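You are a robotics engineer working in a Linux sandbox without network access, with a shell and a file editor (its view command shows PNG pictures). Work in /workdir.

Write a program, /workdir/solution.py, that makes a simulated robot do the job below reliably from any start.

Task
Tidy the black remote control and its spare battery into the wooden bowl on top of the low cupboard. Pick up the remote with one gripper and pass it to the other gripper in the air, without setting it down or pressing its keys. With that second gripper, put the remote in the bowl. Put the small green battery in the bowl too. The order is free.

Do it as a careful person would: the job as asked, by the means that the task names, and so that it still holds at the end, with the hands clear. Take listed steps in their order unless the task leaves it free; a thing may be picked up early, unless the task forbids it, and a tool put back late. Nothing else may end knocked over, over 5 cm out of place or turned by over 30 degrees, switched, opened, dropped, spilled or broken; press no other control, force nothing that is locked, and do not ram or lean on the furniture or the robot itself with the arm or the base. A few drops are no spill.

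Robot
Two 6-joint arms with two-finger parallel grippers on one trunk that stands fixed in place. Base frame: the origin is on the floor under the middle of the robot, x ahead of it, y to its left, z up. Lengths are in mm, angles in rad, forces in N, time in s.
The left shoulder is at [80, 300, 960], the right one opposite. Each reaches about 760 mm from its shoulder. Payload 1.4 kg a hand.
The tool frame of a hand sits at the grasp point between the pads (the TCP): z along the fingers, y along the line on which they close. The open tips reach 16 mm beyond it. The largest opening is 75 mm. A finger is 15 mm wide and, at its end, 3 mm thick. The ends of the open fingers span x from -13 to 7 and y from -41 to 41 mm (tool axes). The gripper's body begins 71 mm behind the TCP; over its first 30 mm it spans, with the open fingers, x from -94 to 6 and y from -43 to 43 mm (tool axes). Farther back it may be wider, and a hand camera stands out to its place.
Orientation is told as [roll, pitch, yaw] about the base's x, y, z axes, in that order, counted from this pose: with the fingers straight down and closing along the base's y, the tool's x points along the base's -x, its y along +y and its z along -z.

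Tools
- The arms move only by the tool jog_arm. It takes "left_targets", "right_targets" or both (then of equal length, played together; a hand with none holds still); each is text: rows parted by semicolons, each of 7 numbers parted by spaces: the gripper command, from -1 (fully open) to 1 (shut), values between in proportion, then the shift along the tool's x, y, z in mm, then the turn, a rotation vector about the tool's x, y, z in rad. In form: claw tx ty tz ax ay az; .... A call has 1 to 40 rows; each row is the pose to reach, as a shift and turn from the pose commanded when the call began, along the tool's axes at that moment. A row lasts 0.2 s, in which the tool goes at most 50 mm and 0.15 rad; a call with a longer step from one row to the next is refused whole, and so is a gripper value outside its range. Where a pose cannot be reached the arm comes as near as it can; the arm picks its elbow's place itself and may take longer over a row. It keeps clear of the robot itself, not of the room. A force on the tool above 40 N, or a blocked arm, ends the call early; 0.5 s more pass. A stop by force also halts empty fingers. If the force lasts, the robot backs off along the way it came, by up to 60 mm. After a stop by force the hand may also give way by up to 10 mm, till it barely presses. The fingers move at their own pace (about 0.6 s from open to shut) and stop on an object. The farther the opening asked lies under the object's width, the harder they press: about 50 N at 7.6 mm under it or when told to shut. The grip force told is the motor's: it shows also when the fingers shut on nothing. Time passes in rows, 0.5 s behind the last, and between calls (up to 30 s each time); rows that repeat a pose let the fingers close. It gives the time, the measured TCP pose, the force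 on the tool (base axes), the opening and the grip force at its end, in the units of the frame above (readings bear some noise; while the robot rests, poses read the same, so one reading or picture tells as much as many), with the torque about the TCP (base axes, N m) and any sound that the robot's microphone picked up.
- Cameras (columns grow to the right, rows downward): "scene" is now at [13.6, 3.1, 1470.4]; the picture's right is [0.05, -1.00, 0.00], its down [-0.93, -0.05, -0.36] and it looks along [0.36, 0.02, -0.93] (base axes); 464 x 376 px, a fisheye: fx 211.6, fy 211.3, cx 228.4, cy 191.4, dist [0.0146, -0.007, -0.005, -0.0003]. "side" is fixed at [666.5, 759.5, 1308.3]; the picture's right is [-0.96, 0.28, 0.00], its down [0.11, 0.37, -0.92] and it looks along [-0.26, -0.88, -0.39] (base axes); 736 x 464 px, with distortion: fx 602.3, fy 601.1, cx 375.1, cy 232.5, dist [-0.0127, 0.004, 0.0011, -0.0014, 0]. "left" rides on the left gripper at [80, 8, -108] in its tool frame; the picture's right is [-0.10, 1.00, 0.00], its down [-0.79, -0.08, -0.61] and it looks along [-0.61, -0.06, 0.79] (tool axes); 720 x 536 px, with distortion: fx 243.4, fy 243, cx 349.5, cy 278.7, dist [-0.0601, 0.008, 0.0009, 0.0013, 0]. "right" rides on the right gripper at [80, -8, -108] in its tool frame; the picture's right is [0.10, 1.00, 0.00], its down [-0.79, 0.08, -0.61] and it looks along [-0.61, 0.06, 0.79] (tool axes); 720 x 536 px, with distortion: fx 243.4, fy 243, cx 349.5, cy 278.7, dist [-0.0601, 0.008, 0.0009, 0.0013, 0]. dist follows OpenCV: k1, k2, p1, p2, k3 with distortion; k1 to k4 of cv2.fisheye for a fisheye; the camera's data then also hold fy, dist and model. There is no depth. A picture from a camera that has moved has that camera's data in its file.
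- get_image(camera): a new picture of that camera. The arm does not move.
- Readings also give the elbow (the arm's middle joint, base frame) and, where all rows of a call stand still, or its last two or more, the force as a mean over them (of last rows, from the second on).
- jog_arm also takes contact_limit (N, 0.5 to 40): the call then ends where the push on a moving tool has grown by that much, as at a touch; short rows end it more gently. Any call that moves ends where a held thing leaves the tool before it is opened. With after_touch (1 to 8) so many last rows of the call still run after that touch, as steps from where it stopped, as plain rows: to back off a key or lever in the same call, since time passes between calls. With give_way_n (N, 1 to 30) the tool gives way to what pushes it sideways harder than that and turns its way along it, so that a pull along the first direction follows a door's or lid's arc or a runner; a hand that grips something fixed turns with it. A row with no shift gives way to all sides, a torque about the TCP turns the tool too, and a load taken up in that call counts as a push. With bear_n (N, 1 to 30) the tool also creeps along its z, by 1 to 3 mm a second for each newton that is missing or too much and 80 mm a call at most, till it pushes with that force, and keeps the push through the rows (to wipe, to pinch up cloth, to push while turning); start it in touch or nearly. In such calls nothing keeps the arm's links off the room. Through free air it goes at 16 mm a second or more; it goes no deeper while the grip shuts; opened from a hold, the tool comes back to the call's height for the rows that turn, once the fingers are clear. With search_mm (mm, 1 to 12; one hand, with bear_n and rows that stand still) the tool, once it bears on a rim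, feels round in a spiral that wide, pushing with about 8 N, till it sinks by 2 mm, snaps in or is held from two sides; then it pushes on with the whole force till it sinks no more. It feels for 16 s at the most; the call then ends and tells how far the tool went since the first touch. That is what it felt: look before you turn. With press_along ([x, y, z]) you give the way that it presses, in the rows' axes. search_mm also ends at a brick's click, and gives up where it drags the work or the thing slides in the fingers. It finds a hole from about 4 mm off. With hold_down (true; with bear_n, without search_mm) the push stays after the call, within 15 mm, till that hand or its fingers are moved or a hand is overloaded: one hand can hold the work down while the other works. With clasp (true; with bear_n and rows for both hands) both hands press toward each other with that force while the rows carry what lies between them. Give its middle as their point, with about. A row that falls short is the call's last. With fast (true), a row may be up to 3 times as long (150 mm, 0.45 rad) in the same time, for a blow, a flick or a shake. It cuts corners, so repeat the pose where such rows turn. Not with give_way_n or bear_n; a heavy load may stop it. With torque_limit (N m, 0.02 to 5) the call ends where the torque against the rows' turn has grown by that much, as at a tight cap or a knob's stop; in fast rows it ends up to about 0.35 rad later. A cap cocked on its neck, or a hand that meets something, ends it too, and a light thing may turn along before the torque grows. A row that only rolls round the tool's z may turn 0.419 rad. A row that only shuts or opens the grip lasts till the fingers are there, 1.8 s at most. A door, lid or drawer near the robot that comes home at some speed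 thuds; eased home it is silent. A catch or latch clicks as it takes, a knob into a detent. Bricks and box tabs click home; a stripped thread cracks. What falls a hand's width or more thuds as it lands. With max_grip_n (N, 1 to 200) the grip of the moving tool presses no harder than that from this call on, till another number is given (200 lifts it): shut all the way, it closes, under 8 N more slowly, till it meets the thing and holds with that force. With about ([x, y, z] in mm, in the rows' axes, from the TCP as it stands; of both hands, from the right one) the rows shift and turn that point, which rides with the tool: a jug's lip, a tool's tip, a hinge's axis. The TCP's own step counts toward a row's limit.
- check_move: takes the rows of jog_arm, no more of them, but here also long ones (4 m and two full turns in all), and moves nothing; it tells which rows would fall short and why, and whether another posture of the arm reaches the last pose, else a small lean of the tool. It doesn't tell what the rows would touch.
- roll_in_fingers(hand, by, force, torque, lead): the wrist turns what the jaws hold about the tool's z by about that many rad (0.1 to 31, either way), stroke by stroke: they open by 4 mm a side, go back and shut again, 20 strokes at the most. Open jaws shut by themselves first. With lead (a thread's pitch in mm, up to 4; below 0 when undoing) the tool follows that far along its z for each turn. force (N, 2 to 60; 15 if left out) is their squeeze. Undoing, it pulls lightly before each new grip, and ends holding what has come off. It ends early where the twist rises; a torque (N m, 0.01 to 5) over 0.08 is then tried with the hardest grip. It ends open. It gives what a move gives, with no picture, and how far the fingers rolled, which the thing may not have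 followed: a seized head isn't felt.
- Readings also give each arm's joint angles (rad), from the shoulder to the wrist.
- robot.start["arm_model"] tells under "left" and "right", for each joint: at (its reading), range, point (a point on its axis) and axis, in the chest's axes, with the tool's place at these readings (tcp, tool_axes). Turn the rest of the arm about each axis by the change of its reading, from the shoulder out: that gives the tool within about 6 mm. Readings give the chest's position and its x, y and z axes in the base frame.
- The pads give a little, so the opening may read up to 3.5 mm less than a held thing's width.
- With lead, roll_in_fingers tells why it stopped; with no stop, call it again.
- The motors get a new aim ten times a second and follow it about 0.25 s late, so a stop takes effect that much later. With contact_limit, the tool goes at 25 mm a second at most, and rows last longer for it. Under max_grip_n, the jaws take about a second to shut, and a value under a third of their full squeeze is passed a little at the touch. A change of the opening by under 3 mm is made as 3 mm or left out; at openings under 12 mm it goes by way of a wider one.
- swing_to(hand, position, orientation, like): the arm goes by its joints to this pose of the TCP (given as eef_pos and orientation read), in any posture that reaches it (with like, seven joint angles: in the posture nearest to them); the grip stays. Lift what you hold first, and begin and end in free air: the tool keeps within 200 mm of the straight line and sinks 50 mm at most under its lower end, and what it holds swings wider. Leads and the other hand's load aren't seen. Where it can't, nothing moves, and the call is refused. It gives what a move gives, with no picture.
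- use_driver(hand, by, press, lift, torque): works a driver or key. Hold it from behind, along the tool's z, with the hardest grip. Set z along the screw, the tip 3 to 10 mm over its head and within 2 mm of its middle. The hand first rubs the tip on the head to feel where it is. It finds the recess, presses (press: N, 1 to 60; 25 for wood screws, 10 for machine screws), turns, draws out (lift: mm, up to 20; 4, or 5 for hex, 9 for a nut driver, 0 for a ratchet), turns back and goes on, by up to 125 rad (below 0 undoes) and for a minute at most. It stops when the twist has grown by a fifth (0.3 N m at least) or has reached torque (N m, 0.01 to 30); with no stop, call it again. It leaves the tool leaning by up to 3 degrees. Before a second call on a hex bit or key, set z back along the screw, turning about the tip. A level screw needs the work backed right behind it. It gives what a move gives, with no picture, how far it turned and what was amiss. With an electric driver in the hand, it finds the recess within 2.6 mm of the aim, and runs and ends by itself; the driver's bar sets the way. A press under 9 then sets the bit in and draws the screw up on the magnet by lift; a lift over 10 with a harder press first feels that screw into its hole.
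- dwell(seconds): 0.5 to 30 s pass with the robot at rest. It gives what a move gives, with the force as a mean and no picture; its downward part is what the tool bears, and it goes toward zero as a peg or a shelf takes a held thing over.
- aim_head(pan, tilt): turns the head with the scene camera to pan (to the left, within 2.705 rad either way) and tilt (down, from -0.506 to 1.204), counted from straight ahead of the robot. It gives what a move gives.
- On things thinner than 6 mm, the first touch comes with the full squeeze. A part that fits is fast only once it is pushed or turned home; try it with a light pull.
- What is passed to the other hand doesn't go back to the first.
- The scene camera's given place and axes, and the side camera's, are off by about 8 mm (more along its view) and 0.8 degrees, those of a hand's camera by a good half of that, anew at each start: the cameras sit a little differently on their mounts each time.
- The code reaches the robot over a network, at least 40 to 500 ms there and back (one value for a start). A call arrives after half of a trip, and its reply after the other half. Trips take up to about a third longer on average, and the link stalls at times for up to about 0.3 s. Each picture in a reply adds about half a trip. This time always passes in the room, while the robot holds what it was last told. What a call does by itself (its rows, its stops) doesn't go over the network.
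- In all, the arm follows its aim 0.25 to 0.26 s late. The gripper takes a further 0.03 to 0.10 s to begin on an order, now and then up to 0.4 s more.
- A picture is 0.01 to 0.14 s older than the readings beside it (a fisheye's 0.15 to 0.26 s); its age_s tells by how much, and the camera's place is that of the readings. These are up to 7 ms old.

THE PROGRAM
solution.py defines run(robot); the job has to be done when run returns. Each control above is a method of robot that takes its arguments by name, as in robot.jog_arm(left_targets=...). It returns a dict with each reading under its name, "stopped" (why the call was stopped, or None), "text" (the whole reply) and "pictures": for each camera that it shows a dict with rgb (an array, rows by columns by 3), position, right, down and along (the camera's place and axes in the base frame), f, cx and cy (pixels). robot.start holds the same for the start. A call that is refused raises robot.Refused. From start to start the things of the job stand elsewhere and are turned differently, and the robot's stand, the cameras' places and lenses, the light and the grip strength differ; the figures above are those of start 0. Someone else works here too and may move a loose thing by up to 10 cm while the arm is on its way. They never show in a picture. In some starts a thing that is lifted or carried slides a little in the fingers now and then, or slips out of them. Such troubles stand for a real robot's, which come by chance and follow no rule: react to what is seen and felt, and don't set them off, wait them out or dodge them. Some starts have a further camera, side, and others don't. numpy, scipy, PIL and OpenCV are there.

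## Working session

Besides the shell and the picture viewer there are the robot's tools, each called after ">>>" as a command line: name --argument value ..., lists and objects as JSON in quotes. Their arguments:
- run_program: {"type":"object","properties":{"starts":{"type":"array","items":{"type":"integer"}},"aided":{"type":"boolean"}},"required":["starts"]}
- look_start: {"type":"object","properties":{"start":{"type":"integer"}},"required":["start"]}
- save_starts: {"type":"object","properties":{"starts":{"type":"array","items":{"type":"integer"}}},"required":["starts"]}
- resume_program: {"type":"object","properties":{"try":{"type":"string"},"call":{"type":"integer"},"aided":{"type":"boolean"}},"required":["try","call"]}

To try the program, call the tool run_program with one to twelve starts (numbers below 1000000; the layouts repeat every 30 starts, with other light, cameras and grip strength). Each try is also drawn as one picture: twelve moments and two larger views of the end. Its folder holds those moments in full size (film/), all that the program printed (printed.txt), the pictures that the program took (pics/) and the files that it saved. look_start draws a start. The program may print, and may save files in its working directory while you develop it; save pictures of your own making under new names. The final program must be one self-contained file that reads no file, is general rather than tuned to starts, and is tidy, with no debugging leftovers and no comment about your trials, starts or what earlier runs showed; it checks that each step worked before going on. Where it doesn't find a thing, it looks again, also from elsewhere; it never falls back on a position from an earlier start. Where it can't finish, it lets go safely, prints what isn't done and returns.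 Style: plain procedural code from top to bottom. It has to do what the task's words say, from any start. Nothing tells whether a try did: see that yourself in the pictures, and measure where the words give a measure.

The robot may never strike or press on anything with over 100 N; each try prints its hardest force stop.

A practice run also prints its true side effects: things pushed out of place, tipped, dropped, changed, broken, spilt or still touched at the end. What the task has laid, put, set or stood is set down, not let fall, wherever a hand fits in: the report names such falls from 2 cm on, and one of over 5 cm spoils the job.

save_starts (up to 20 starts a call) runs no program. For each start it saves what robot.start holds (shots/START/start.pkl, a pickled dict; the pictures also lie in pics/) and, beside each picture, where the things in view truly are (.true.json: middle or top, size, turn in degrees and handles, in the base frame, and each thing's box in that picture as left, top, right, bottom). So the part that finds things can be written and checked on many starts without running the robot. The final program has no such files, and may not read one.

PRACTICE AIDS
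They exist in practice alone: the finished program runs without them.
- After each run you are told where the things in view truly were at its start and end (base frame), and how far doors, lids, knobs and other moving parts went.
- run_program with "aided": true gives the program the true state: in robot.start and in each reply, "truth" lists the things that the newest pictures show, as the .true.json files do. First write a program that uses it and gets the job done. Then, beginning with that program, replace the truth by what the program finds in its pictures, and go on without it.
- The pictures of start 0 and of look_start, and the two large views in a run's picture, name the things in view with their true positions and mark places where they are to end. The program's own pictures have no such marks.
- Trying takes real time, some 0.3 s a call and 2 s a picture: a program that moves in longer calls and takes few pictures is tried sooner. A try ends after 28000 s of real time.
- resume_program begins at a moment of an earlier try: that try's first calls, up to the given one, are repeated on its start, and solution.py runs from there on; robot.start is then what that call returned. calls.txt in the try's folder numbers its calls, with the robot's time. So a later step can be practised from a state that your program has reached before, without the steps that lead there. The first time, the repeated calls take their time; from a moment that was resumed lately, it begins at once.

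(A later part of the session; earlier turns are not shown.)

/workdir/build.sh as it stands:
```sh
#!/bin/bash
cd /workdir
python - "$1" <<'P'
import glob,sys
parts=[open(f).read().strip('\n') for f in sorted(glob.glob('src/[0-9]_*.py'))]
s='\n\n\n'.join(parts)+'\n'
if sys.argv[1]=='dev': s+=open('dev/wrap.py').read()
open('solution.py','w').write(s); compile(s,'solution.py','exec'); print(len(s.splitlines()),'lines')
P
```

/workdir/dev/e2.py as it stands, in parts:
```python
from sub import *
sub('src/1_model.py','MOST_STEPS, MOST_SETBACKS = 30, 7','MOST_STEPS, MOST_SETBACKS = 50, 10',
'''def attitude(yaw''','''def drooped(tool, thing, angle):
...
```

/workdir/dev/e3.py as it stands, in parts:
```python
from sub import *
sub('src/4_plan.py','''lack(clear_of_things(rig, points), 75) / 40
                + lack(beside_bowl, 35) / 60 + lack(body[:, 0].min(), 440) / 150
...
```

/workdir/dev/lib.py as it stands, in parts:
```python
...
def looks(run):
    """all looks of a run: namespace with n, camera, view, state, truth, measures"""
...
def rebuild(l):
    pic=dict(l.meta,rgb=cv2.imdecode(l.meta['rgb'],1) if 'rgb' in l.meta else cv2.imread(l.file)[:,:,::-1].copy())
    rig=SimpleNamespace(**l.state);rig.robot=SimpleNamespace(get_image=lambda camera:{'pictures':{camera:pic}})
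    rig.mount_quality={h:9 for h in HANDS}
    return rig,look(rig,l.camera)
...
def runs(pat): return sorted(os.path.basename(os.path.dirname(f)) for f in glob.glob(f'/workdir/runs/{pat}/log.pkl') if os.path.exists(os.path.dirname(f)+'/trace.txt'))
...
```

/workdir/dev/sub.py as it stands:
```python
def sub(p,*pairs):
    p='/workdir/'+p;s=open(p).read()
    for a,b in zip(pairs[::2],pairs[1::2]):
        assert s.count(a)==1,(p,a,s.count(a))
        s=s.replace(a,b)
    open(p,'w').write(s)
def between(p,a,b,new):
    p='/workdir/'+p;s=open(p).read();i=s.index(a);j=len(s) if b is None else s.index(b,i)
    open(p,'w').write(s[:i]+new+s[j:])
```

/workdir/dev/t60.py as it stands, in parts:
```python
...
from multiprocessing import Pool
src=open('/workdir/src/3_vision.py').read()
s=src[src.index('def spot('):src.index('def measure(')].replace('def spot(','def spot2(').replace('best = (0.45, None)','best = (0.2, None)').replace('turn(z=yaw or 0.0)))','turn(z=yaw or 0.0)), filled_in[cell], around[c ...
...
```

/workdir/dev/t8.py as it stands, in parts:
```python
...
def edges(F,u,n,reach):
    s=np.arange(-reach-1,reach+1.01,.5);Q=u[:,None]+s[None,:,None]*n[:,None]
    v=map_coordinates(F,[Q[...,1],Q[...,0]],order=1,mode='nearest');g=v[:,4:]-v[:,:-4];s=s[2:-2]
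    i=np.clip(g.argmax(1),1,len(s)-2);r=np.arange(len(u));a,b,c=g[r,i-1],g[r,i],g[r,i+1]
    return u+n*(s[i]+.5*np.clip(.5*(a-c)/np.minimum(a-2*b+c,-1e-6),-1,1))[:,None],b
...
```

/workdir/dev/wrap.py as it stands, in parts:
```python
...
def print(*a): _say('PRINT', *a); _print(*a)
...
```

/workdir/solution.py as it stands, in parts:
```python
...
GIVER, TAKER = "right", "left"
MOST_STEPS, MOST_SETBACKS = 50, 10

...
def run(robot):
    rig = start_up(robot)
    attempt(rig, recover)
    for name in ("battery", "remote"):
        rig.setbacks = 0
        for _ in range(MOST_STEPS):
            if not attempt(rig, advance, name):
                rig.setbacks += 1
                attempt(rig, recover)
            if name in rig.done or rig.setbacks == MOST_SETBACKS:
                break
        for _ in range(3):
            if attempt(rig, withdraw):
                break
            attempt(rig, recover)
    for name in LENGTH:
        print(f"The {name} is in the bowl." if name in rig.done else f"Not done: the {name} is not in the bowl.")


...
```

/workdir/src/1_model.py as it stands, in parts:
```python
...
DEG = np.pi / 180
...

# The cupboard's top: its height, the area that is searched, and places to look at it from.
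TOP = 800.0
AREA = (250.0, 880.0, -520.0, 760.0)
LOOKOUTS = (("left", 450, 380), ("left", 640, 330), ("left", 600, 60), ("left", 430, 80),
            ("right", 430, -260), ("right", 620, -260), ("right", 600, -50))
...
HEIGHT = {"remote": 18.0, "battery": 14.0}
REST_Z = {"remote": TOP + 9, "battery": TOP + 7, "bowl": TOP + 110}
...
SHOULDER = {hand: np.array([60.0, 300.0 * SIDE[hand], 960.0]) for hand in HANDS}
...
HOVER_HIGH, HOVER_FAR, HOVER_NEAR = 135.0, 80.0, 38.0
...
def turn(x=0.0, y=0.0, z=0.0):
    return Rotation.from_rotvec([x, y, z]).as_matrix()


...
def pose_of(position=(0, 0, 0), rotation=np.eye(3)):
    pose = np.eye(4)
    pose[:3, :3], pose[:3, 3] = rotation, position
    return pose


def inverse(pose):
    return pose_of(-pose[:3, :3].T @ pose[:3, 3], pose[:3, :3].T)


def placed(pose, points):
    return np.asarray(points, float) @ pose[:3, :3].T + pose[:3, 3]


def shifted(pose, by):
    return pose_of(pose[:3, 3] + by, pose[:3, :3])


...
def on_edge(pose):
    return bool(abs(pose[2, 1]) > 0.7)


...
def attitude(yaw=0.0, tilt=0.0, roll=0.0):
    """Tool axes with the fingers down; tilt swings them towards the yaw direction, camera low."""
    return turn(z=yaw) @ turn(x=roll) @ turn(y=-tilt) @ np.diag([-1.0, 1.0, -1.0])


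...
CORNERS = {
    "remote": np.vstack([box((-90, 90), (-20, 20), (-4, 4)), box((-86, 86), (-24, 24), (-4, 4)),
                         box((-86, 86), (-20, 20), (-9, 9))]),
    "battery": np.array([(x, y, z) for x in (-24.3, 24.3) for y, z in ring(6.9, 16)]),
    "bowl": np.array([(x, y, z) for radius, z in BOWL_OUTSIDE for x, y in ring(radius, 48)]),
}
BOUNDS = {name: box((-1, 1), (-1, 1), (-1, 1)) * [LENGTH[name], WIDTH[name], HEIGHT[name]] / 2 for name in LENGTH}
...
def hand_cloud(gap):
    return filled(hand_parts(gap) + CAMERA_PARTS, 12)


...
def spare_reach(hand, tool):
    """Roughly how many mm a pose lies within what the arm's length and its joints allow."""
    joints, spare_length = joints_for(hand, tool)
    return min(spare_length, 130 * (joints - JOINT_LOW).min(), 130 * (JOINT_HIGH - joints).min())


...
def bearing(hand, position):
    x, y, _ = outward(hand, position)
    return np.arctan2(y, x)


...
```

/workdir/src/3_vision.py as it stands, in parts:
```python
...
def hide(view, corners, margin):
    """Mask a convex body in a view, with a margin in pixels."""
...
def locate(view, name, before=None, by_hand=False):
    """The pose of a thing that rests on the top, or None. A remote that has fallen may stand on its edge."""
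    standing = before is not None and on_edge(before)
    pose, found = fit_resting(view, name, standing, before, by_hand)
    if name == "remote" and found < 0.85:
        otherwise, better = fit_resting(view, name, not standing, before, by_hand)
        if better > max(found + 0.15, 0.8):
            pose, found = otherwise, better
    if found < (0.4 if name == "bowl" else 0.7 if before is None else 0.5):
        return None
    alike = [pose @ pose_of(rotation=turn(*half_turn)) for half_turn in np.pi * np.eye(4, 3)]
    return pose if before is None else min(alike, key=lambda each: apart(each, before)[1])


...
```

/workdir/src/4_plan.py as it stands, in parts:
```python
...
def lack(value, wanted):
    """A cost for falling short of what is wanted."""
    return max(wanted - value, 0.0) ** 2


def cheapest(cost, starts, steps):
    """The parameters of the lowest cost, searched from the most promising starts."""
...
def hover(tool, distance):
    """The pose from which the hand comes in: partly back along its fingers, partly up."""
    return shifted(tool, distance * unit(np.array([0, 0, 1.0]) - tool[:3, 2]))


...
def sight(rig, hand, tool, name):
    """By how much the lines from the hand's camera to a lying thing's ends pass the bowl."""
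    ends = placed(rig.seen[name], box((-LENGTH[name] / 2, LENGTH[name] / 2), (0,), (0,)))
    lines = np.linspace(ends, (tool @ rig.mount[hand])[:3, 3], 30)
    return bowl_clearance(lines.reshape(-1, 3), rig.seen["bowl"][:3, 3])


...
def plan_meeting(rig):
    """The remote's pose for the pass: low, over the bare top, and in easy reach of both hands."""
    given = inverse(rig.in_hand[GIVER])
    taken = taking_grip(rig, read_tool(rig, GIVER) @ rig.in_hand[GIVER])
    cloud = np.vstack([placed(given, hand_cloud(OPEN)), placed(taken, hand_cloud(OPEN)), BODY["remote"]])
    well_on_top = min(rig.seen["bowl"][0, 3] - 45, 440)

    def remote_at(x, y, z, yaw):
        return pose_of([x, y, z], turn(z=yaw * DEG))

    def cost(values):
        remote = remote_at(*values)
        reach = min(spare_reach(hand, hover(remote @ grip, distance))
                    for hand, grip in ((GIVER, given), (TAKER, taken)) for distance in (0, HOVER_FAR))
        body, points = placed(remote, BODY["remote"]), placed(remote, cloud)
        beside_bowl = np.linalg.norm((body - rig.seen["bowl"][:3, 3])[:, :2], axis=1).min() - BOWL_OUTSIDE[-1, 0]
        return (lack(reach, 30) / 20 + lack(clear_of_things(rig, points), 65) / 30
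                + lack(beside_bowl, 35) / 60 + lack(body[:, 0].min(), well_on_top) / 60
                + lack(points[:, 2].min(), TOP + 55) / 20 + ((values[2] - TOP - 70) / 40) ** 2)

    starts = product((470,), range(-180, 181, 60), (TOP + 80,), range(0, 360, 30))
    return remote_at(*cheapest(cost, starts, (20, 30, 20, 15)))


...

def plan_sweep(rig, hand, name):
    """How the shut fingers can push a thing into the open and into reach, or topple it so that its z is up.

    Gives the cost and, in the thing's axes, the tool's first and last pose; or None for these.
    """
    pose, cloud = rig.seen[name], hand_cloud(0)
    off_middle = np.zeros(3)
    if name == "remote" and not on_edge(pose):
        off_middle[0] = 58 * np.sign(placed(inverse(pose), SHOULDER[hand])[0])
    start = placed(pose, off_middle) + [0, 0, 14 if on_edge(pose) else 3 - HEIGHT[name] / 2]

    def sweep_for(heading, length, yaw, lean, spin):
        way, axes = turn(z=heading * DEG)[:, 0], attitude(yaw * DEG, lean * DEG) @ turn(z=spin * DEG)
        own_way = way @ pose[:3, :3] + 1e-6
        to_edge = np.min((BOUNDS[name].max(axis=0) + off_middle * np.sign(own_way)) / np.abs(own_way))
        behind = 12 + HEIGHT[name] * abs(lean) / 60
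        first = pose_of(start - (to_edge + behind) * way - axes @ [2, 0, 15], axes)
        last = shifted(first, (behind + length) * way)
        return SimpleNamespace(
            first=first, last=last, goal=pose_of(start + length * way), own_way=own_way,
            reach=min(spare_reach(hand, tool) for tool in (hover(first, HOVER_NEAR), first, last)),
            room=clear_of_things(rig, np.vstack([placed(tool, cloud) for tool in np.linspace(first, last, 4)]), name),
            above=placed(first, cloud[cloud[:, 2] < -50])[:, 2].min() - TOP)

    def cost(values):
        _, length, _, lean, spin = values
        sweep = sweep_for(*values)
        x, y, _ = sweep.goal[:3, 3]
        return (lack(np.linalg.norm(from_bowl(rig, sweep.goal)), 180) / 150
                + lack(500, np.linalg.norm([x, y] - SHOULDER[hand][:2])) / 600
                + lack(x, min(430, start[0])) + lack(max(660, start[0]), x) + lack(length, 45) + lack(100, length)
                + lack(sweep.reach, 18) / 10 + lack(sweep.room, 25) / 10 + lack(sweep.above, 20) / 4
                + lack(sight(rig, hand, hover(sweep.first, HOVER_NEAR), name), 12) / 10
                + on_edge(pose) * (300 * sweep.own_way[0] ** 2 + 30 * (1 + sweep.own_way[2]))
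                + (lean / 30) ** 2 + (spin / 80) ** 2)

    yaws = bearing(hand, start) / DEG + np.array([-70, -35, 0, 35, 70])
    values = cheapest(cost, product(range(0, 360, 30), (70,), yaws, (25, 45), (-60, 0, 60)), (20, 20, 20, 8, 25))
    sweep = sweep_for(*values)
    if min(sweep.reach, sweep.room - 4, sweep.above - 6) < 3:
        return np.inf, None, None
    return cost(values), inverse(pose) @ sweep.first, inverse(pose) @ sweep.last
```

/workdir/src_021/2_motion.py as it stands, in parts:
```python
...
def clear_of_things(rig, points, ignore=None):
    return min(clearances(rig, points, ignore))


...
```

>>> run_program --starts '[91,103]' --aided true

```text
start 91: the program ran to its end; ended at 267 s after 160 calls; force stops 0; side effects: none; picture: runs/029_start91/film.png
truly, at the start (base frame, mm): remote control middle [570.0, -168.0, 809.0], turned -64.0 degrees; wooden salad bowl middle [530.0, 235.0, 855.0], turned 88.0 degrees; rechargeable battery middle [408.0, 10.0, 807.0], turned -133.0 degrees; remote control volume down key middle [538.0, -184.0, 820.0], slid to -0.0 (shut 0.0, open 2.0); remote control volume up key middle [568.0, -169.0, 820.0], slid to -0.0 (shut 0.0, open 2.0); remote control channel key middle [599.0, -154.0, 820.0], slid to -0.0 (shut 0.0, open 2.0); remote control power key middle [629.0, -139.0, 820.0], slid to -0.0 (shut 0.0, open 2.0); left games cupboard drawer middle [493.0, 375.0, 671.0], slid to 0.0 (shut 0.0, open 300.0); slate coaster middle [572.0, 448.0, 809.0], turned -93.0 degrees; right games cupboard drawer middle [493.0, -75.0, 671.0], slid to 0.0 (shut 0.0, open 300.0)
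truly, at the end (base frame, mm): remote control middle [627.0, -244.0, 824.0], turned 120.0 degrees; wooden salad bowl middle [530.0, 235.0, 855.0], turned 88.0 degrees; rechargeable battery middle [408.0, 10.0, 807.0], turned -133.0 degrees; slate coaster middle [572.0, 448.0, 809.0], turned -93.0 degrees; remote control volume down key middle [590.0, -252.0, 824.0], slid to -0.0 (shut 0.0, open 2.0); left games cupboard drawer middle [493.0, 375.0, 671.0], slid to 0.0 (shut 0.0, open 300.0); remote control volume up key middle [620.0, -235.0, 824.0], slid to -0.0 (shut 0.0, open 2.0); film disc middle [624.0, 561.0, 801.0], turned -180.0 degrees; remote control channel key middle [649.0, -218.0, 824.0], slid to -0.0 (shut 0.0, open 2.0); remote control power key middle [678.0, -200.0, 824.0], slid to -0.0 (shut 0.0, open 2.0)
truly, parts that move: remote control volume down key slides from 0 (shut) to 2 (open) mm: -0 at the start, -0 to -0 on the way, -0 at the end; remote control volume up key slides from 0 (shut) to 2 (open) mm: -0 at the start, -0 to -0 on the way, -0 at the end; remote control channel key slides from 0 (shut) to 2 (open) mm: -0 at the start, -0 to -0 on the way, -0 at the end; remote control power key slides from 0 (shut) to 2 (open) mm: -0 at the start, -0 to -0 on the way, -0 at the end; left games cupboard drawer slides from 0 (shut) to 300 (open) mm: 0 at the start, 0 to 0 on the way, 0 at the end; right games cupboard drawer slides from 0 (shut) to 300 (open) mm: 0 at the start, 0 to 0 on the way, 0 at the end
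Setback: the right arm fell short

start 103: the program ran to its end; ended at 836 s after 478 calls; force stops 1, the hardest at 48 N; side effects: remote on the floor; picture: runs/029_start103/film.png
truly, at the start (base frame, mm): remote control middle [543.0, -184.0, 809.0], turned -10.0 degrees; wooden salad bowl middle [443.0, 226.0, 855.0], turned -86.0 degrees; rechargeable battery middle [544.0, 26.0, 807.0], turned -2.0 degrees; remote control volume down key middle [537.0, -219.0, 820.0], slid to -0.0 (shut 0.0, open 2.0); remote control volume up key middle [543.0, -186.0, 820.0], slid to -0.0 (shut 0.0, open 2.0); remote control channel key middle [549.0, -153.0, 820.0], slid to -0.0 (shut 0.0, open 2.0); left games cupboard drawer middle [493.0, 325.0, 671.0], slid to 0.0 (shut 0.0, open 300.0); remote control power key middle [555.0, -119.0, 820.0], slid to -0.0 (shut 0.0, open 2.0); slate coaster middle [633.0, 351.0, 809.0], turned -93.0 degrees; slate coaster middle [632.0, 354.0, 803.0], turned -90.0 degrees; right games cupboard drawer middle [493.0, -125.0, 671.0], slid to 0.0 (shut 0.0, open 300.0); film disc middle [685.0, 463.0, 801.0], turned -180.0 degrees
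truly, at the end (base frame, mm): remote control middle [670.0, -415.0, 24.0], turned -94.0 degrees; wooden salad bowl middle [446.0, 238.0, 855.0], turned -91.0 degrees; rechargeable battery middle [544.0, 26.0, 807.0], turned -2.0 degrees; left games cupboard drawer middle [493.0, 325.0, 671.0], slid to -0.0 (shut 0.0, open 300.0); slate coaster middle [633.0, 351.0, 809.0], turned -93.0 degrees; slate coaster middle [632.0, 354.0, 803.0], turned -90.0 degrees; film disc middle [685.0, 463.0, 801.0], turned -180.0 degrees
truly, parts that move: remote control volume down key slides from 0 (shut) to 2 (open) mm: -0 at the start, -0 to -0 on the way, -0 at the end; remote control volume up key slides from 0 (shut) to 2 (open) mm: -0 at the start, -0 to -0 on the way, -0 at the end; remote control channel key slides from 0 (shut) to 2 (open) mm: -0 at the start, -0 to -0 on the way, -0 at the end; left games cupboard drawer slides from 0 (shut) to 300 (open) mm: 0 at the start, 0 to 0 on the way, -0 at the end; remote control power key slides from 0 (shut) to 2 (open) mm: -0 at the start, -0 to -0 on the way, -0 at the end; right games cupboard drawer slides from 0 (shut) to 300 (open) mm: 0 at the start, 0 to 0 on the way, 0 at the end; lounge blind slat 28 turns from -75 (shut) to 75 (open) degrees: -22 at the start, -22 to -22 on the way, -22 at the end; lounge blind slat 29 turns from -75 (shut) to 75 (open) degrees: -22 at the start, -22 to -22 on the way, -22 at the end
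Setback: stopped in row 9 (right hand): the force on the tool passed its limit at 48 N (the readings are from after the stop); the commanded pose is now the measured one
Setback: the remote is not where it was
Setback: cannot find the remote
Setback: the remote is out of reach
Setback: the remote is out of reach
Setback: the remote is out of reach
Setback: the remote is out of reach
Setback: the remote is out of reach
Setback: the remote is out of reach
Setback: the remote is out of reach
Setback: the remote is out of reach
Setback: the remote is out of reach
```

```bash
cd /workdir; for s in 91 103; do echo == $s; grep "LANDED\|unreach\|PRINT\|NORMAL\|SWEEP\|CRASH\|thud" runs/029_start$s/trace.txt | cut -c1-150; done
```

```text
== 91
#24 35s unreachable 92
#27 46s PRINT Setback: the right arm fell short
#34 60s LANDED 92 true [561, -150, 824] y226 t90 [('power key', [598, -94, 824])]
#52 83s NORMAL
#62 100s SWEEP right remote
#81 132s SWEEP right remote
#100 165s SWEEP right remote
#119 199s SWEEP right remote
#138 230s SWEEP right remote
#150 247s SWEEP right remote
== 103
#24 38s unreachable 92
#31 67s PRINT Setback: stopped in row 9 (right hand): the force on the tool passed its limit at 48 N (the readings are from after the stop); the comma
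#36 76s LANDED 92 true [588, -314, 824] y104 t90 [('power key', [637, -360, 824])]
#54 101s NORMAL
#61 115s SWEEP right remote
#68 130s TEXT heard: thud
#105 188s PRINT Setback: the remote is not where it was
#142 250s PRINT Setback: cannot find the remote
#179 311s SWEEP right remote
#179 311s PRINT Setback: the remote is out of reach
#216 375s SWEEP right remote
#216 375s PRINT Setback: the remote is out of reach
#253 439s SWEEP right remote
#253 439s PRINT Setback: the remote is out of reach
#290 503s SWEEP right remote
#290 503s PRINT Setback: the remote is out of reach
#327 567s SWEEP right remote
#327 567s PRINT Setback: the remote is out of reach
#364 631s SWEEP right remote
#364 631s PRINT Setback: the remote is out of reach
#401 695s SWEEP right remote
#401 695s PRINT Setback: the remote is out of reach
#438 760s SWEEP right remote
#438 760s PRINT Setback: the remote is out of reach
#475 825s SWEEP right remote
#475 825s PRINT Setback: the remote is out of reach
```

```bash
cd /workdir; ls src; sed -n '/NORMAL/,$p' runs/029_start91/trace.txt | grep -v "open .* 75 \|calibrate" | cut -c1-130 | head -42; echo; sed -n '/NORMAL/,$p' runs/029_start103/trace.txt | grep -v "open .* 75 \|calibrate" | cut -c1-130 | head -26;  sed -n '/NORMAL/,$p' runs/029_start103/trace.txt | grep -B14 -m1 "out of reach" | cut -c1-130
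```

```text
1_model.py
2_motion.py
3_vision.py
4_plan.py
5_task.py
#52 83s NORMAL
#53 88s     move right (309 -400 990 y-20 p-8.0 r0.0) err [-1.  -0.2 -0.3] 0.1deg F [ 5.8 -1.5  3.1] gap 75.0
#56 91s   measure bowl (540 251 909 y0 p0.0 r-0.0) found 0.58 true [530, 235, 855] y178 t0
#56 91s   measure remote (565 -147 809 y47 p-0.0 r0.0) found 0.95 true [561, -150, 824] y226 t90
#56 91s   measure battery (400 16 807 y136 p-0.0 r0.0) found 1.00 true [408, 10, 807] y-43 t0
#56 91s FETCH right remote
#58 96s     move right (496 -168 1000 y17 p-14.7 r0.0) err [-1.7 -0.1  0. ] 0.3deg F [-0.3 -0.4 -0.6] gap 75.0
#59 96s   measure remote (581 -141 809 y48 p-4.0 r57.1) found 0.91 true [561, -150, 824] y226 t90
#59 96s   measure remote (569 -144 808 y49 p-6.2 r28.5) found 0.44 true [561, -150, 824] y226 t90
#59 96s   measure remote (568 -147 823 y47 p-0.3 r85.8) found 0.99 true [561, -150, 824] y226 t90
#59 96s FETCH right remote
#61 100s     move right (500 -168 993 y17 p-15.2 r0.0) err [-1.2 -1.1 -7.1] 0.8deg F [-1.1  1.2 -1.3] gap 75.0
#62 100s   measure remote (569 -148 823 y47 p-0.7 r85.8) found 0.99 true [561, -150, 824] y226 t90
#62 100s   measure remote (569 -148 823 y47 p-0.9 r85.8) found 0.99 true [561, -150, 824] y226 t90
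#62 100s SWEEP right remote
#64 104s     open right 0 gap 0.0 force 39.7 z 995
#65 106s     move right (528 -139 992 y41 p-21.3 r-6.4) err [4.2 1.1 7.4] 1.8deg F [3.3 0.8 2.9] gap 0.0
#66 108s     move right (539 -135 890 y41 p-19.6 r-5.7) err [-1.  -2.1  0.5] 0.2deg F [-0.5  0.6  1.7] gap 0.0
#67 108s   measure remote (563 -144 824 y47 p-1.6 r89.1) found 0.84 true [561, -150, 824] y226 t90
#67 108s   measure remote (564 -144 823 y48 p-1.9 r-90.6) found 0.82 true [561, -150, 824] y226 t90
#67 108s   measure remote (598 -103 809 y47 p0.6 r1.6) found 0.48 true [561, -150, 824] y226 t90
#68 111s     move right (539 -130 850 y40 p-19.7 r-1.8) err [-2.4 -2.1 -4.9] 0.6deg F [-7.2 -2.4  1. ] gap 0.0
#69 114s     move right (583 -173 847 y40 p-19.4 r-1.6) err [-1.4  0.  -1.6] 0.4deg F [-10.3  -1.5  -1.5] gap 0.0
#70 115s     move right (575 -171 840 y40 p-18.6 r-1.2) err [-2.6 -3.  -7.7] 0.9deg F [10.9  1.9  0. ] gap 0.0
#71 117s     move right (566 -176 921 y39 p-19.2 r-1.4) err [1.3 1.8 2.2] 0.7deg F [7.4 2.3 2.2] gap 0.0
#72 121s     move right (306 -398 990 y-20 p-6.9 r0.1) err [-4.5  2.4  0.2] 1.1deg F [ 4.5 -1.3  3. ] gap 0.0
#75 124s   measure remote (601 -181 809 y44 p-0.0 r0.0) found 0.98 true [596, -183, 824] y223 t90
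#75 124s FETCH right remote
#77 129s     move right (534 -193 999 y12 p-20.5 r0.4) err [ 2.   3.1 -1.3] 0.4deg F [9.5 1.5 3.7] gap 74.7
#78 129s   measure remote (620 -190 809 y44 p-1.5 r0.5) found 0.46 true [596, -183, 824] y223 t90
#78 129s   measure remote (611 -186 808 y43 p-0.4 r50.2) found 0.84 true [596, -183, 824] y223 t90
#78 129s   measure remote (608 -180 824 y44 p-1.7 r85.5) found 1.00 true [596, -183, 824] y223 t90
#78 129s FETCH right remote
#80 132s     move right (540 -195 999 y13 p-21.9 r-0.2) err [ 1.4 -0.8 -1.3] 0.2deg F [11.9  3.2  4.8] gap 74.7
#81 132s   measure remote (607 -182 824 y44 p-1.9 r85.7) found 1.00 true [596, -183, 824] y223 t90
#81 132s   measure remote (607 -182 824 y44 p-2.0 r85.6) found 1.00 true [596, -183, 824] y223 t90
#81 132s SWEEP right remote
#83 136s     open right 0 gap 0.0 force 37.2 z 997
#84 139s     move right (552 -151 985 y-45 p-23.4 r12.1) err [-1.5  0.2  1.1] 0.3deg F [-2.4 -1.2 -2.1] gap 0.0
#85 141s     move right (575 -159 889 y-45 p-23.7 r11.7) err [ 0.7 -1.5 -0.1] 0.2deg F [5.1 1.9 1.1] gap 0.0
#86 141s   measure remote (647 -170 814 y30 p5.6 r89.5) found 0.44 true [596, -183, 824] y223 t90
#86 141s   measure remote (601 -182 827 y44 p-1.1 r-94.2) found 1.00 true [596, -183, 824] y223 t90

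#54 101s NORMAL
#55 106s     move right (313 -402 989 y-19 p-8.1 r-0.0) err [ 2.8 -2.2 -0.9] 0.5deg F [ 5.4 -2.3  3.4] gap 74.9
#58 108s   measure bowl (461 246 910 y-0 p-0.0 r-0.0) found 0.97 true [446, 238, 855] y-1 t0
#58 108s   measure remote (608 -315 824 y127 p-0.0 r90.0) found 1.00 true [588, -314, 824] y104 t90
#58 108s   measure battery (562 31 807 y88 p-0.0 r0.0) found 1.00 true [544, 26, 807] y88 t0
#58 108s FETCH right remote
#60 115s     move right (543 -312 1001 y-1 p-18.8 r0.0) err [4.8 0.9 0.6] 0.3deg F [ 1.8 -0.6  1.7] gap 74.9
#61 115s   measure remote (591 -310 819 y130 p-1.5 r85.3) found 1.00 true [588, -314, 824] y104 t90
#61 115s   measure remote (591 -310 819 y130 p-1.4 r85.3) found 1.00 true [588, -314, 824] y104 t90
#61 115s SWEEP right remote
#63 119s     open right 0 gap 0.0 force 45.4 z 997
#64 120s     move right (584 -292 973 y1 p-23.8 r0.1) err [ 1.9  0.5 -7.4] 1.6deg F [-12.1  -0.7  -4.1] gap 0.0
#65 122s     move right (602 -292 883 y1 p-21.9 r0.1) err [ 1.6  0.8 -2.3] 0.7deg F [1.2 0.4 2.6] gap 0.0
#66 122s   measure remote (591 -314 821 y130 p-1.2 r86.0) found 1.00 true [588, -314, 824] y104 t90
#66 122s   measure remote (592 -314 821 y130 p-1.1 r86.2) found 1.00 true [588, -314, 824] y104 t90
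#67 125s     move right (610 -295 846 y1 p-21.4 r-0.6) err [ 1.3  1.5 -4. ] 0.6deg F [-10.   -0.2  -0.9] gap 0.0
#68 130s TEXT heard: thud
#68 130s     move right (534 -360 843 y1 p-20.4 r-0.6) err [ 1.2  0.3 -5.6] 1.0deg F [ 8.3 -0.7  0.1] gap 0.0
#69 131s     move right (544 -355 846 y2 p-20.6 r-0.7) err [ 4.1 -0.1  2.7] 0.3deg F [-8.7  0.9 -0.1] gap 0.0
#70 133s     move right (534 -355 921 y2 p-20.1 r-0.6) err [ 4.  -0.1 -4. ] 0.6deg F [-2.5  0.2 -2.5] gap 0.0
#71 136s     move right (311 -400 991 y-20 p-7.7 r-0.3) err [ 1.4 -0.2  1. ] 0.6deg F [ 4.1 -0.6  2. ] gap 0.0
#82 151s     move left (373 255 998 y-8 p-9.4 r-0.5) err [-1.7 -2.  -2.1] 0.8deg F [-4.5  1.6 -3.2] gap 74.9
#83 151s   measure bowl (461 230 914 y0 p2.9 r2.9) found 0.88 true [446, 238, 855] y-1 t0
#83 151s   measure bowl (461 230 914 y0 p2.9 r2.9) found 0.88 true [446, 238, 855] y-1 t0
#83 151s   in_bowl remote False true [670, -415, 24] y-4 t90
#85 155s     move left (380 366 999 y12 p-9.7 r0.2) err [-1.7  0.4 -1.3] 0.4deg F [-6.1 -2.2 -3.9] gap 74.9
#170 296s     move left (309 402 988 y20 p-8.0 r0.7) err [-0.9  2.3 -1.6] 0.7deg F [4.2 1.7 2.2] gap 74.9
#171 297s     open right 75 gap 74.9 force 0.0 z 990
#172 299s     move right (366 -266 1000 y6 p-9.8 r0.3) err [ 5.7  1.1 -0.3] 0.5deg F [ 0.2 -0.6  0.4] gap 74.9
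#174 302s     open right 75 gap 74.9 force 0.1 z 1000
#175 304s     move right (552 -266 1000 y4 p-21.9 r0.2) err [ 2.3 -0.8  0.4] 0.3deg F [-12.6   0.   -6.8] gap 74.9
#176 304s   measure remote (636 389 810 y84 p4.4 r-0.6) found 0.85 true [670, -415, 24] y-4 t90
#176 304s FETCH right remote
#177 306s     open right 75 gap 74.9 force 0.1 z 1001
#178 311s     move right (468 127 994 y128 p-16.5 r-29.1) err [0.8 0.6 2. ] 0.7deg F [-1.7 -1.7  0.6] gap 74.9
#179 311s   measure remote (650 344 809 y118 p5.4 r3.6) found 0.18 true [670, -415, 24] y-4 t90
#179 311s   measure remote (646 415 809 y95 p-2.6 r-3.0) found 0.57 true [670, -415, 24] y-4 t90
#179 311s   measure bowl (442 239 917 y-0 p-0.7 r1.1) found 0.73 true [446, 238, 855] y-1 t0
#179 311s   measure bowl (442 239 917 y0 p-0.7 r1.1) found 0.73 true [446, 238, 855] y-1 t0
#179 311s SWEEP right remote
#179 311s PRINT Setback: the remote is out of reach
```

```bash
cd /workdir/dev; python - <<'P'
from sub import *
between('src/4_plan.py','def plan_sweep(',None,'''def plan_sweep(rig, hand, name):
    """How the shut fingers can push a thing into the open and into reach, well away from the top's edges.

    A remote that stands on its edge is toppled instead, by a rising stroke against the side of its keys.
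    Gives the cost and, in the thing's axes, the tool's first and last pose; or None for these.
    """
    pose, cloud = rig.seen[name], hand_cloud(0)
    standing, off_middle = on_edge(pose), np.zeros(3)
    if name == "remote" and not standing:
        off_middle[0] = 58 * np.sign(placed(inverse(pose), SHOULDER[hand])[0])
    start = placed(pose, off_middle) + [0, 0, 16 if standing else 3 - HEIGHT[name] / 2]
    low, high = np.minimum(WELL_ON_TOP[0], start[:2]), np.maximum(WELL_ON_TOP[1], start[:2])

    def sweep_for(heading, length, yaw, lean, spin):
        way = turn(z=heading * DEG) @ [1, 0, 0.5 * standing]
        own_way = way @ pose[:3, :3] + 1e-6
        to_edge = np.min((BOUNDS[name].max(axis=0) + off_middle * np.sign(own_way)) / np.abs(own_way))
        behind, axes = 12 + HEIGHT[name] * abs(lean) / 60, attitude(yaw * DEG, lean * DEG) @ turn(z=spin * DEG)
        first = pose_of(start - (to_edge + behind) * way - axes @ [2, 0, 15], axes)
        last = shifted(first, (behind + length) * way)
        return SimpleNamespace(
            first=first, last=last, goal=start + length * way, own_way=own_way,
            reach=min(spare_reach(hand, tool) for tool in (hover(first, HOVER_NEAR), first, last)),
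            room=clear_of_things(rig, np.vstack([placed(tool, cloud) for tool in np.linspace(first, last, 4)]), name),
            above=placed(first, cloud[cloud[:, 2] < -50])[:, 2].min() - TOP)

    def cost(values):
        _, length, _, lean, spin = values
        sweep = sweep_for(*values)
        goal = sweep.goal[:2]
        return (lack(np.linalg.norm(goal - rig.seen["bowl"][:2, 3]), 180) / 150
                + lack(500, np.linalg.norm(goal - SHOULDER[hand][:2])) / 600
                + np.sum((goal - np.clip(goal, low, high)) ** 2) + lack(length, 45) + lack(100 - 55 * standing, length)
                + lack(sweep.reach, 18) / 10 + lack(sweep.room, 25) / 10 + lack(sweep.above, 20) / 4
                + lack(sight(rig, hand, hover(sweep.first, HOVER_NEAR), name), 12) / 10
                + standing * (600 * sweep.own_way[0] ** 2 + 80 * (1 + sweep.own_way[2]))
                + (lean / 30) ** 2 + (spin / 80) ** 2)

    yaws = bearing(hand, start) / DEG + np.array([-70, -35, 0, 35, 70])
    starts = product(range(0, 360, 20), (45 if standing else 70,), yaws, (25, 45), (-60, 0, 60))
    values = cheapest(cost, starts, (20, 20, 20, 8, 25))
    sweep = sweep_for(*values)
    if min(sweep.reach, sweep.room - 4, sweep.above - 6) < 3:
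        return np.inf, None, None
    return cost(values), inverse(pose) @ sweep.first, inverse(pose) @ sweep.last
''')
sub('src/1_model.py','''# The cupboard's top: its height, the area that is searched, and places to look at it from.
TOP = 800.0
AREA = (250.0, 880.0, -520.0, 760.0)
''','''# The cupboard's top: its height, the area that is searched, two corners of the part
# that is well away from its edges, and places to look at it from.
TOP = 800.0
AREA = (250.0, 880.0, -520.0, 760.0)
WELL_ON_TOP = np.array([(430.0, -230.0), (660.0, 400.0)])
''')
sub('src/4_plan.py','''    well_on_top = min(rig.seen["bowl"][0, 3] - 45, 440)
''','''    nearest = min(rig.seen["bowl"][0, 3] - 45, WELL_ON_TOP[0, 0] + 10)
''','lack(body[:, 0].min(), well_on_top)','lack(body[:, 0].min(), nearest)')
P
cat > t76.py <<'P'
from lib import *
F={}
for run in runs('01[3-9]*')+runs('02[058]*'):
    try: Ls=looks(run)
    except Exception as e: continue
    for l in Ls:
        for name in ('remote','battery'):
            ms=[m for m in l.measures if m[0]==name]
            if ms and l.camera!='scene' and name in l.state['seen'] and name in l.truth:
                best=max(ms,key=lambda m:m[3]); t=l.truth[name]
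                if abs(t['centre'][2]-REST_Z[name])<3 and np.linalg.norm(best[2][:2,3]-t['centre'][:2])<35: F.setdefault(name,[]).append(best[3])
for k,v in F.items(): print(k,len(v),np.round(np.sort(v)[:12],2).tolist())
P
python t76.py; python t74.py 2>/dev/null | awk 'NR<14'; cat t20.py
```

```text
battery 253 [0.0, 0.0, 0.0, 0.0, 0.0, 0.0, 0.0, 0.8, 0.81, 0.83, 0.83, 0.85]
remote 284 [0.75, 0.79, 0.86, 0.89, 0.9, 0.9, 0.9, 0.9, 0.91, 0.91, 0.91, 0.92]
r ang x y gripL gripR sweepL sweepR end sightL sightR len lean room sight t
[[  67 -111  435   60    0    0   99   99 -999  -14   -8    0    0    0    0    0]
 [  79  -75  421  104    0    0   99   56  148    1    7  125   54    9   15    2]
 [  83  -95  421  104    0    0   37   38  148   11   16  125   55   10   21    2]
 [  87  -84  435   60    0    0   99   30  153    5   15  124   53   15   19    2]
 [  87  -61  435   60    0    0   99   37  159    4   17  124   54   13   24    2]
 [  87  -71  421  104    0    0   49   39  158    6   12  125   54   14   19    2]
 [  89 -138  415   40    0    0   16   14  152    0    2  124   52   18   11    2]
 [  90  -90  435   60    0    0   40   23  156    8   15  124   53   17   19    2]
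 [  93 -138  415   40    0    0   11   10  157    4    5  124   52   20   13    2]
 [  94  -83  435   60    0    0   36   20  164   11   21  124   52   18   24    2]
 [  97 -103  383   75    0    0    8    8  166   16   20  124   52   21   27    2]
 [ 100  -59  468  -94    0    0   99   11  166  -12   15  122   52   22   22    2]
from lib import *
from multiprocessing import Pool
def one(s):
    d,th=kin.load(s);rig=fake(d);o=[]
    for h in HANDS: calibrate(rig,h,d['pictures'][h])
    q=min(rig.mount_quality.values())
    for h in HANDS: rig.mount_quality[h]=9
    for cam in ('scene','right','left'):
        v=look(rig,cam)
        for n in NAMES:
            G=true_pose(th[NAMES[n]],n);P=CORNERS[n] if n=='bowl' else BODY[n]
            u,ok=pixels(v.picture,placed(inverse(v.pose)@G,P));vis=(ok&(sample(v.hidden,u)<.5)).mean()
            T=locate(v,n,by_hand=cam!='scene')
            e=None if T is None else err(T,G)
            bad=e is not None and (np.hypot(*e[:2])>(45 if cam=='scene' else 60) or (n!='bowl' and abs(e[3])>15))
            o.append((s,cam,n,vis,e,bad,np.linalg.norm(G[:3,3]-v.pose[:3,3])))
    return o
if __name__=='__main__':
    R=sum(Pool(2).map(one,kin.SS),[])
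    for cam in ('scene','right','left'):
        for n in NAMES:
            A=[r for r in R if r[1]==cam and r[2]==n];V=[r for r in A if r[3]>.9]
            print(cam,n,'visible',len(V),'missed',[(r[0],int(r[6])) for r in V if r[4] is None],'wrong',[(r[0],round(r[3],1).item(),r[4][[0,1,3]].round().astype(int).tolist()) for r in A if r[5]])
```

```bash
cd /workdir/dev; python - <<'P'
from sub import *
sub('src/3_vision.py','0.7 if before is None else 0.5):','0.7 if before is None else 0.62):')
P
timeout 560 python t20.py | cut -c1-420
```

```text
scene remote visible 34 missed [] wrong []
scene battery visible 69 missed [] wrong []
scene bowl visible 37 missed [] wrong []
right remote visible 7 missed [] wrong [(13, 0.3, [135, 620, -9]), (43, 0.3, [107, 594, -3])]
right battery visible 48 missed [(3, 534), (33, 533), (56, 474), (63, 541)] wrong [(11, 0.7, [56, 30, -2]), (41, 0.2, [63, 20, -2])]
right bowl visible 0 missed [] wrong []
left remote visible 23 missed [(0, 696), (12, 622), (20, 643), (23, 722), (30, 696), (33, 471), (42, 622), (50, 650), (53, 723), (60, 699), (63, 463)] wrong [(7, 0.0, [-124, 471, -72]), (10, 1.0, [-86, 17, -4]), (28, 0.0, [-99, 583, 5]), (32, 0.0, [-164, 574, -14]), (34, 0.5, [118, 632, -36]), (40, 1.0, [-86, 11, -3]), (62, 0.0, [-165, 572, -14]), (70, 1.0, [-81, 11, 7])]
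left battery visible 54 missed [(0, 509), (2, 548), (7, 447), (10, 540), (13, 405), (19, 539), (21, 309), (22, 496), (25, 296), (28, 328), (32, 547), (35, 472), (36, 448), (37, 449), (38, 479), (40, 543), (43, 406), (49, 534), (51, 298), (52, 504), (54, 425), (55, 292), (58, 335), (60, 512), (62, 555), (65, 467), (66, 446), (67, 437)] wrong [(34, 1.0, [26, -17, -21]), (46, 0.5, [3, 12, -17])]
left bowl visible 0 missed [] wrong [(32, 0.5, [-59, 59, 0]), (62, 0.5, [-60, 63, 0])]
```

```bash
cd /workdir/dev; cat > t77.py <<'P'
from lib import *
from multiprocessing import Pool
def one(run):
    out=[];n=0
    for l in [l for l in looks(run) if l.camera=='scene' or l.state['now'][l.camera+'_eef_pos'][2]>985][:7]:
        if 'remote' not in l.truth: continue
        rig,v=rebuild(l); t=l.truth['remote']
        T=pose_of(t['centre'],turn(z=(t['yaw']+90)*DEG)); hide(v,placed(T,CORNERS['remote']*[1.2,1.8,1.5]),8); n+=1
        P=locate(v,'remote',by_hand=l.camera!='scene')
        if P is not None: out.append((run,l.n,l.camera,P[:2,3].round().tolist(),on_edge(P)))
    return n,out
R=Pool(2).map(one,runs('01[3-9]*')[:44]); print(sum(r[0] for r in R))
for r in R:
    for o in r[1]: print(o)
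P
timeout 570 python t77.py
```

```text
202
('013_start58', 15, 'left', [292.0, 169.0], False)
('015_start101', 33, 'right', [342.0, -125.0], False)
('015_start104', 48, 'right', [279.0, -34.0], False)
('015_start95', 33, 'right', [274.0, -190.0], False)
('016_start103', 36, 'right', [331.0, -154.0], False)
('016_start95', 68, 'right', [277.0, -178.0], False)
('017_start112', 34, 'right', [339.0, -132.0], False)
```

```bash
cd /workdir; ./build.sh dev; sed -i 's/for name in ("battery", "remote"):/for name in ("remote",):/; s/MOST_STEPS, MOST_SETBACKS = 50, 10/MOST_STEPS, MOST_SETBACKS = 12, 3/' solution.py; sed -n 50,54p runs/029_start91/calls.txt
```

```text
1387 lines
50 81.3 s jog_arm
51 83.3 s jog_arm
52 83.6 s get_image
53 87.9 s jog_arm
54 89.4 s aim_head
```

>>> resume_program --try "029_start91" --call 53 --aided true

```text
start 91: the program ran to its end; ended at 264 s after 108 calls; force stops 0; side effects: none; picture: runs/030_start91/film.png
truly, at the start (base frame, mm): remote control middle [570.0, -168.0, 809.0], turned -64.0 degrees; wooden salad bowl middle [530.0, 235.0, 855.0], turned 88.0 degrees; rechargeable battery middle [408.0, 10.0, 807.0], turned -133.0 degrees; remote control volume down key middle [538.0, -184.0, 820.0], slid to -0.0 (shut 0.0, open 2.0); remote control volume up key middle [568.0, -169.0, 820.0], slid to -0.0 (shut 0.0, open 2.0); remote control channel key middle [599.0, -154.0, 820.0], slid to -0.0 (shut 0.0, open 2.0); remote control power key middle [629.0, -139.0, 820.0], slid to -0.0 (shut 0.0, open 2.0); left games cupboard drawer middle [493.0, 375.0, 671.0], slid to 0.0 (shut 0.0, open 300.0); slate coaster middle [572.0, 448.0, 809.0], turned -93.0 degrees; right games cupboard drawer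 middle [493.0, -75.0, 671.0], slid to 0.0 (shut 0.0, open 300.0)
truly, at the end (base frame, mm): remote control middle [609.0, -211.0, 824.0], turned 118.0 degrees; wooden salad bowl middle [530.0, 235.0, 855.0], turned 88.0 degrees; rechargeable battery middle [408.0, 10.0, 807.0], turned -133.0 degrees; slate coaster middle [572.0, 448.0, 809.0], turned -93.0 degrees; slate coaster middle [571.0, 451.0, 803.0], turned -90.0 degrees; remote control volume down key middle [572.0, -218.0, 824.0], slid to -0.0 (shut 0.0, open 2.0); left games cupboard drawer middle [493.0, 375.0, 671.0], slid to 0.0 (shut 0.0, open 300.0); remote control volume up key middle [602.0, -202.0, 824.0], slid to -0.0 (shut 0.0, open 2.0); film disc middle [624.0, 561.0, 801.0], turned -180.0 degrees; remote control channel key middle [632.0, -185.0, 824.0], slid to -0.0 (shut 0.0, open 2.0)
truly, parts that move: remote control volume down key slides from 0 (shut) to 2 (open) mm: -0 at the start, -0 to -0 on the way, -0 at the end; remote control volume up key slides from 0 (shut) to 2 (open) mm: -0 at the start, -0 to -0 on the way, -0 at the end; remote control channel key slides from 0 (shut) to 2 (open) mm: -0 at the start, -0 to -0 on the way, -0 at the end; remote control power key slides from 0 (shut) to 2 (open) mm: -0 at the start, -0 to -0 on the way, -0 at the end; left games cupboard drawer slides from 0 (shut) to 300 (open) mm: 0 at the start, 0 to 0 on the way, 0 at the end; right games cupboard drawer slides from 0 (shut) to 300 (open) mm: 0 at the start, 0 to 0 on the way, 0 at the end; lounge blind slat 28 turns from -75 (shut) to 75 (open) degrees: -22 at the start, -22 to -22 on the way, -22 at the end; lounge blind slat 27 turns from -75 (shut) to 75 (open) degrees: -22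 at the start, -22 to -22 on the way, -22 at the end
Setback: the remote is not where it was
Setback: the remote is not where it was
Setback: cannot find the remote
Not done: the remote is not in the bowl.
Not done: the battery is not in the bowl.
```

```bash
cd /workdir; d=$(ls -d runs/03*_start91 | tail -1); grep -v "open .* 75 \|calibrate\|bowl\|battery" $d/trace.txt | awk '!(/measure/ && s==$1$4){print} {s=$1$4}' | cut -c1-125 | head -40
```

```text
#0 88s RECOVER
#1 90s     move left (311 401 996 y20 p-8.9 r0.2) err [-0.1 -0.1  0.4] 0.0deg F [ 0.1 -0.2 -1.1] gap 75.0
#2 92s     move right (308 -400 990 y-20 p-7.7 r0.0) err [-1.5  0.4 -0.8] 0.4deg F [-0.4  0.9 -1.9] gap 75.0
#5 94s   measure remote (565 -147 809 y47 p-0.0 r0.0) found 0.96 true [561, -150, 824] y226 t90
#5 94s FETCH right remote
#8 102s     move right (499 -166 1001 y17 p-14.6 r0.0) err [1.4 2.1 0.8] 0.2deg F [8.7 2.4 3.6] gap 75.0
#9 102s   measure remote (583 -144 810 y47 p-4.0 r56.7) found 0.91 true [561, -150, 824] y226 t90
#9 102s FETCH right remote
#11 105s     move right (501 -167 993 y17 p-14.7 r0.0) err [-1.9  1.  -6.7] 1.3deg F [2.3 1.4 0. ] gap 75.0
#12 105s   measure remote (569 -149 823 y47 p-0.6 r85.8) found 0.99 true [561, -150, 824] y226 t90
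#12 105s SWEEP right remote
#14 109s     open right 0 gap 0.0 force 40.3 z 997
#15 110s     move right (518 -135 969 y13 p-21.7 r0.1) err [-1.6  1.2 -3.6] 0.7deg F [7.1 2.3 2.3] gap 0.0
#16 113s     move right (537 -130 878 y13 p-22.5 r0.3) err [-1.   1.6  0.4] 0.3deg F [-0.2  0.7  1.5] gap 0.0
#17 113s   measure remote (567 -149 822 y47 p-1.1 r87.8) found 0.99 true [561, -150, 824] y226 t90
#18 115s     move right (543 -132 836 y12 p-21.5 r2.3) err [-1.2 -0.3 -3.6] 0.3deg F [-10.2  -2.9   0.6] gap 0.0
#19 119s     move right (588 -176 867 y12 p-21.2 r2.3) err [-1.4  0.8 -1.3] 0.4deg F [-15.7  -2.5  -2.4] gap 0.0
#20 120s     move right (585 -172 865 y12 p-21.6 r2.4) err [ 2.4 -1.   1.6] 0.5deg F [2.6 0.5 1.1] gap 0.0
#21 122s     move right (572 -177 938 y12 p-21.7 r2.5) err [ 0.9 -0.1 -5.2] 0.2deg F [ 1.9  0.8 -0.2] gap 0.0
#22 126s     move right (306 -399 990 y-20 p-7.2 r0.0) err [-3.5  1.2 -0.1] 0.8deg F [ 4.5 -0.4  1.9] gap 0.0
#25 128s   measure remote (599 -184 809 y32 p-0.0 r0.0) found 0.93 true [595, -186, 824] y212 t90
#25 128s FETCH right remote
#27 134s     move right (531 -196 1001 y12 p-20.7 r0.4) err [0.6 2.4 0.8] 0.5deg F [ 1.1 -0.4  1.4] gap 74.7
#28 134s   measure remote (614 -199 809 y37 p-0.7 r0.6) found 0.31 true [595, -186, 824] y212 t90
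#28 134s FETCH right remote
#30 138s     move right (544 -197 1002 y12 p-22.6 r0.0) err [2.6 1.2 1.5] 0.6deg F [-12.6  -2.8  -5.2] gap 74.7
#31 138s   measure remote (607 -186 817 y33 p-3.4 r85.3) found 0.97 true [595, -186, 824] y212 t90
#31 138s SWEEP right remote
#33 142s     open right 0 gap 0.0 force 36.9 z 998
#34 143s     move right (603 -219 946 y34 p-26.9 r-8.0) err [-1.8 -1.  -4. ] 0.7deg F [-7.5 -0.5 -1.4] gap 0.0
#35 146s     move right (626 -214 856 y34 p-26.3 r-7.5) err [ 0.5 -2.  -0.1] 0.4deg F [-12.8  -2.8  -0.6] gap 0.0
#36 146s   measure remote (661 -138 823 y34 p0.7 r90.4) found 0.56 true [595, -186, 824] y212 t90
#36 146s PRINT Setback: the remote is not where it was
#36 146s RECOVER
#37 148s     move left (312 402 998 y20 p-9.4 r0.2) err [-0.1  0.4 -0.3] 0.1deg F [1.8 0.2 0.1] gap 75.0
#38 151s     open right 15 gap 15.0 force 0.0 z 857
#39 153s     move right (606 -218 974 y34 p-29.7 r-9.5) err [-0.8 -0.7 -5.7] 0.7deg F [7.5 1.7 2.3] gap 15.0
#40 156s     move right (308 -399 991 y-20 p-7.6 r-0.1) err [-2.5  1.4  1.2] 0.4deg F [ 5.3 -1.7  3.2] gap 15.0
#43 159s   measure remote (599 -184 809 y32 p-0.0 r0.0) found 0.92 true [595, -186, 824] y212 t90
#43 159s FETCH right remote
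```

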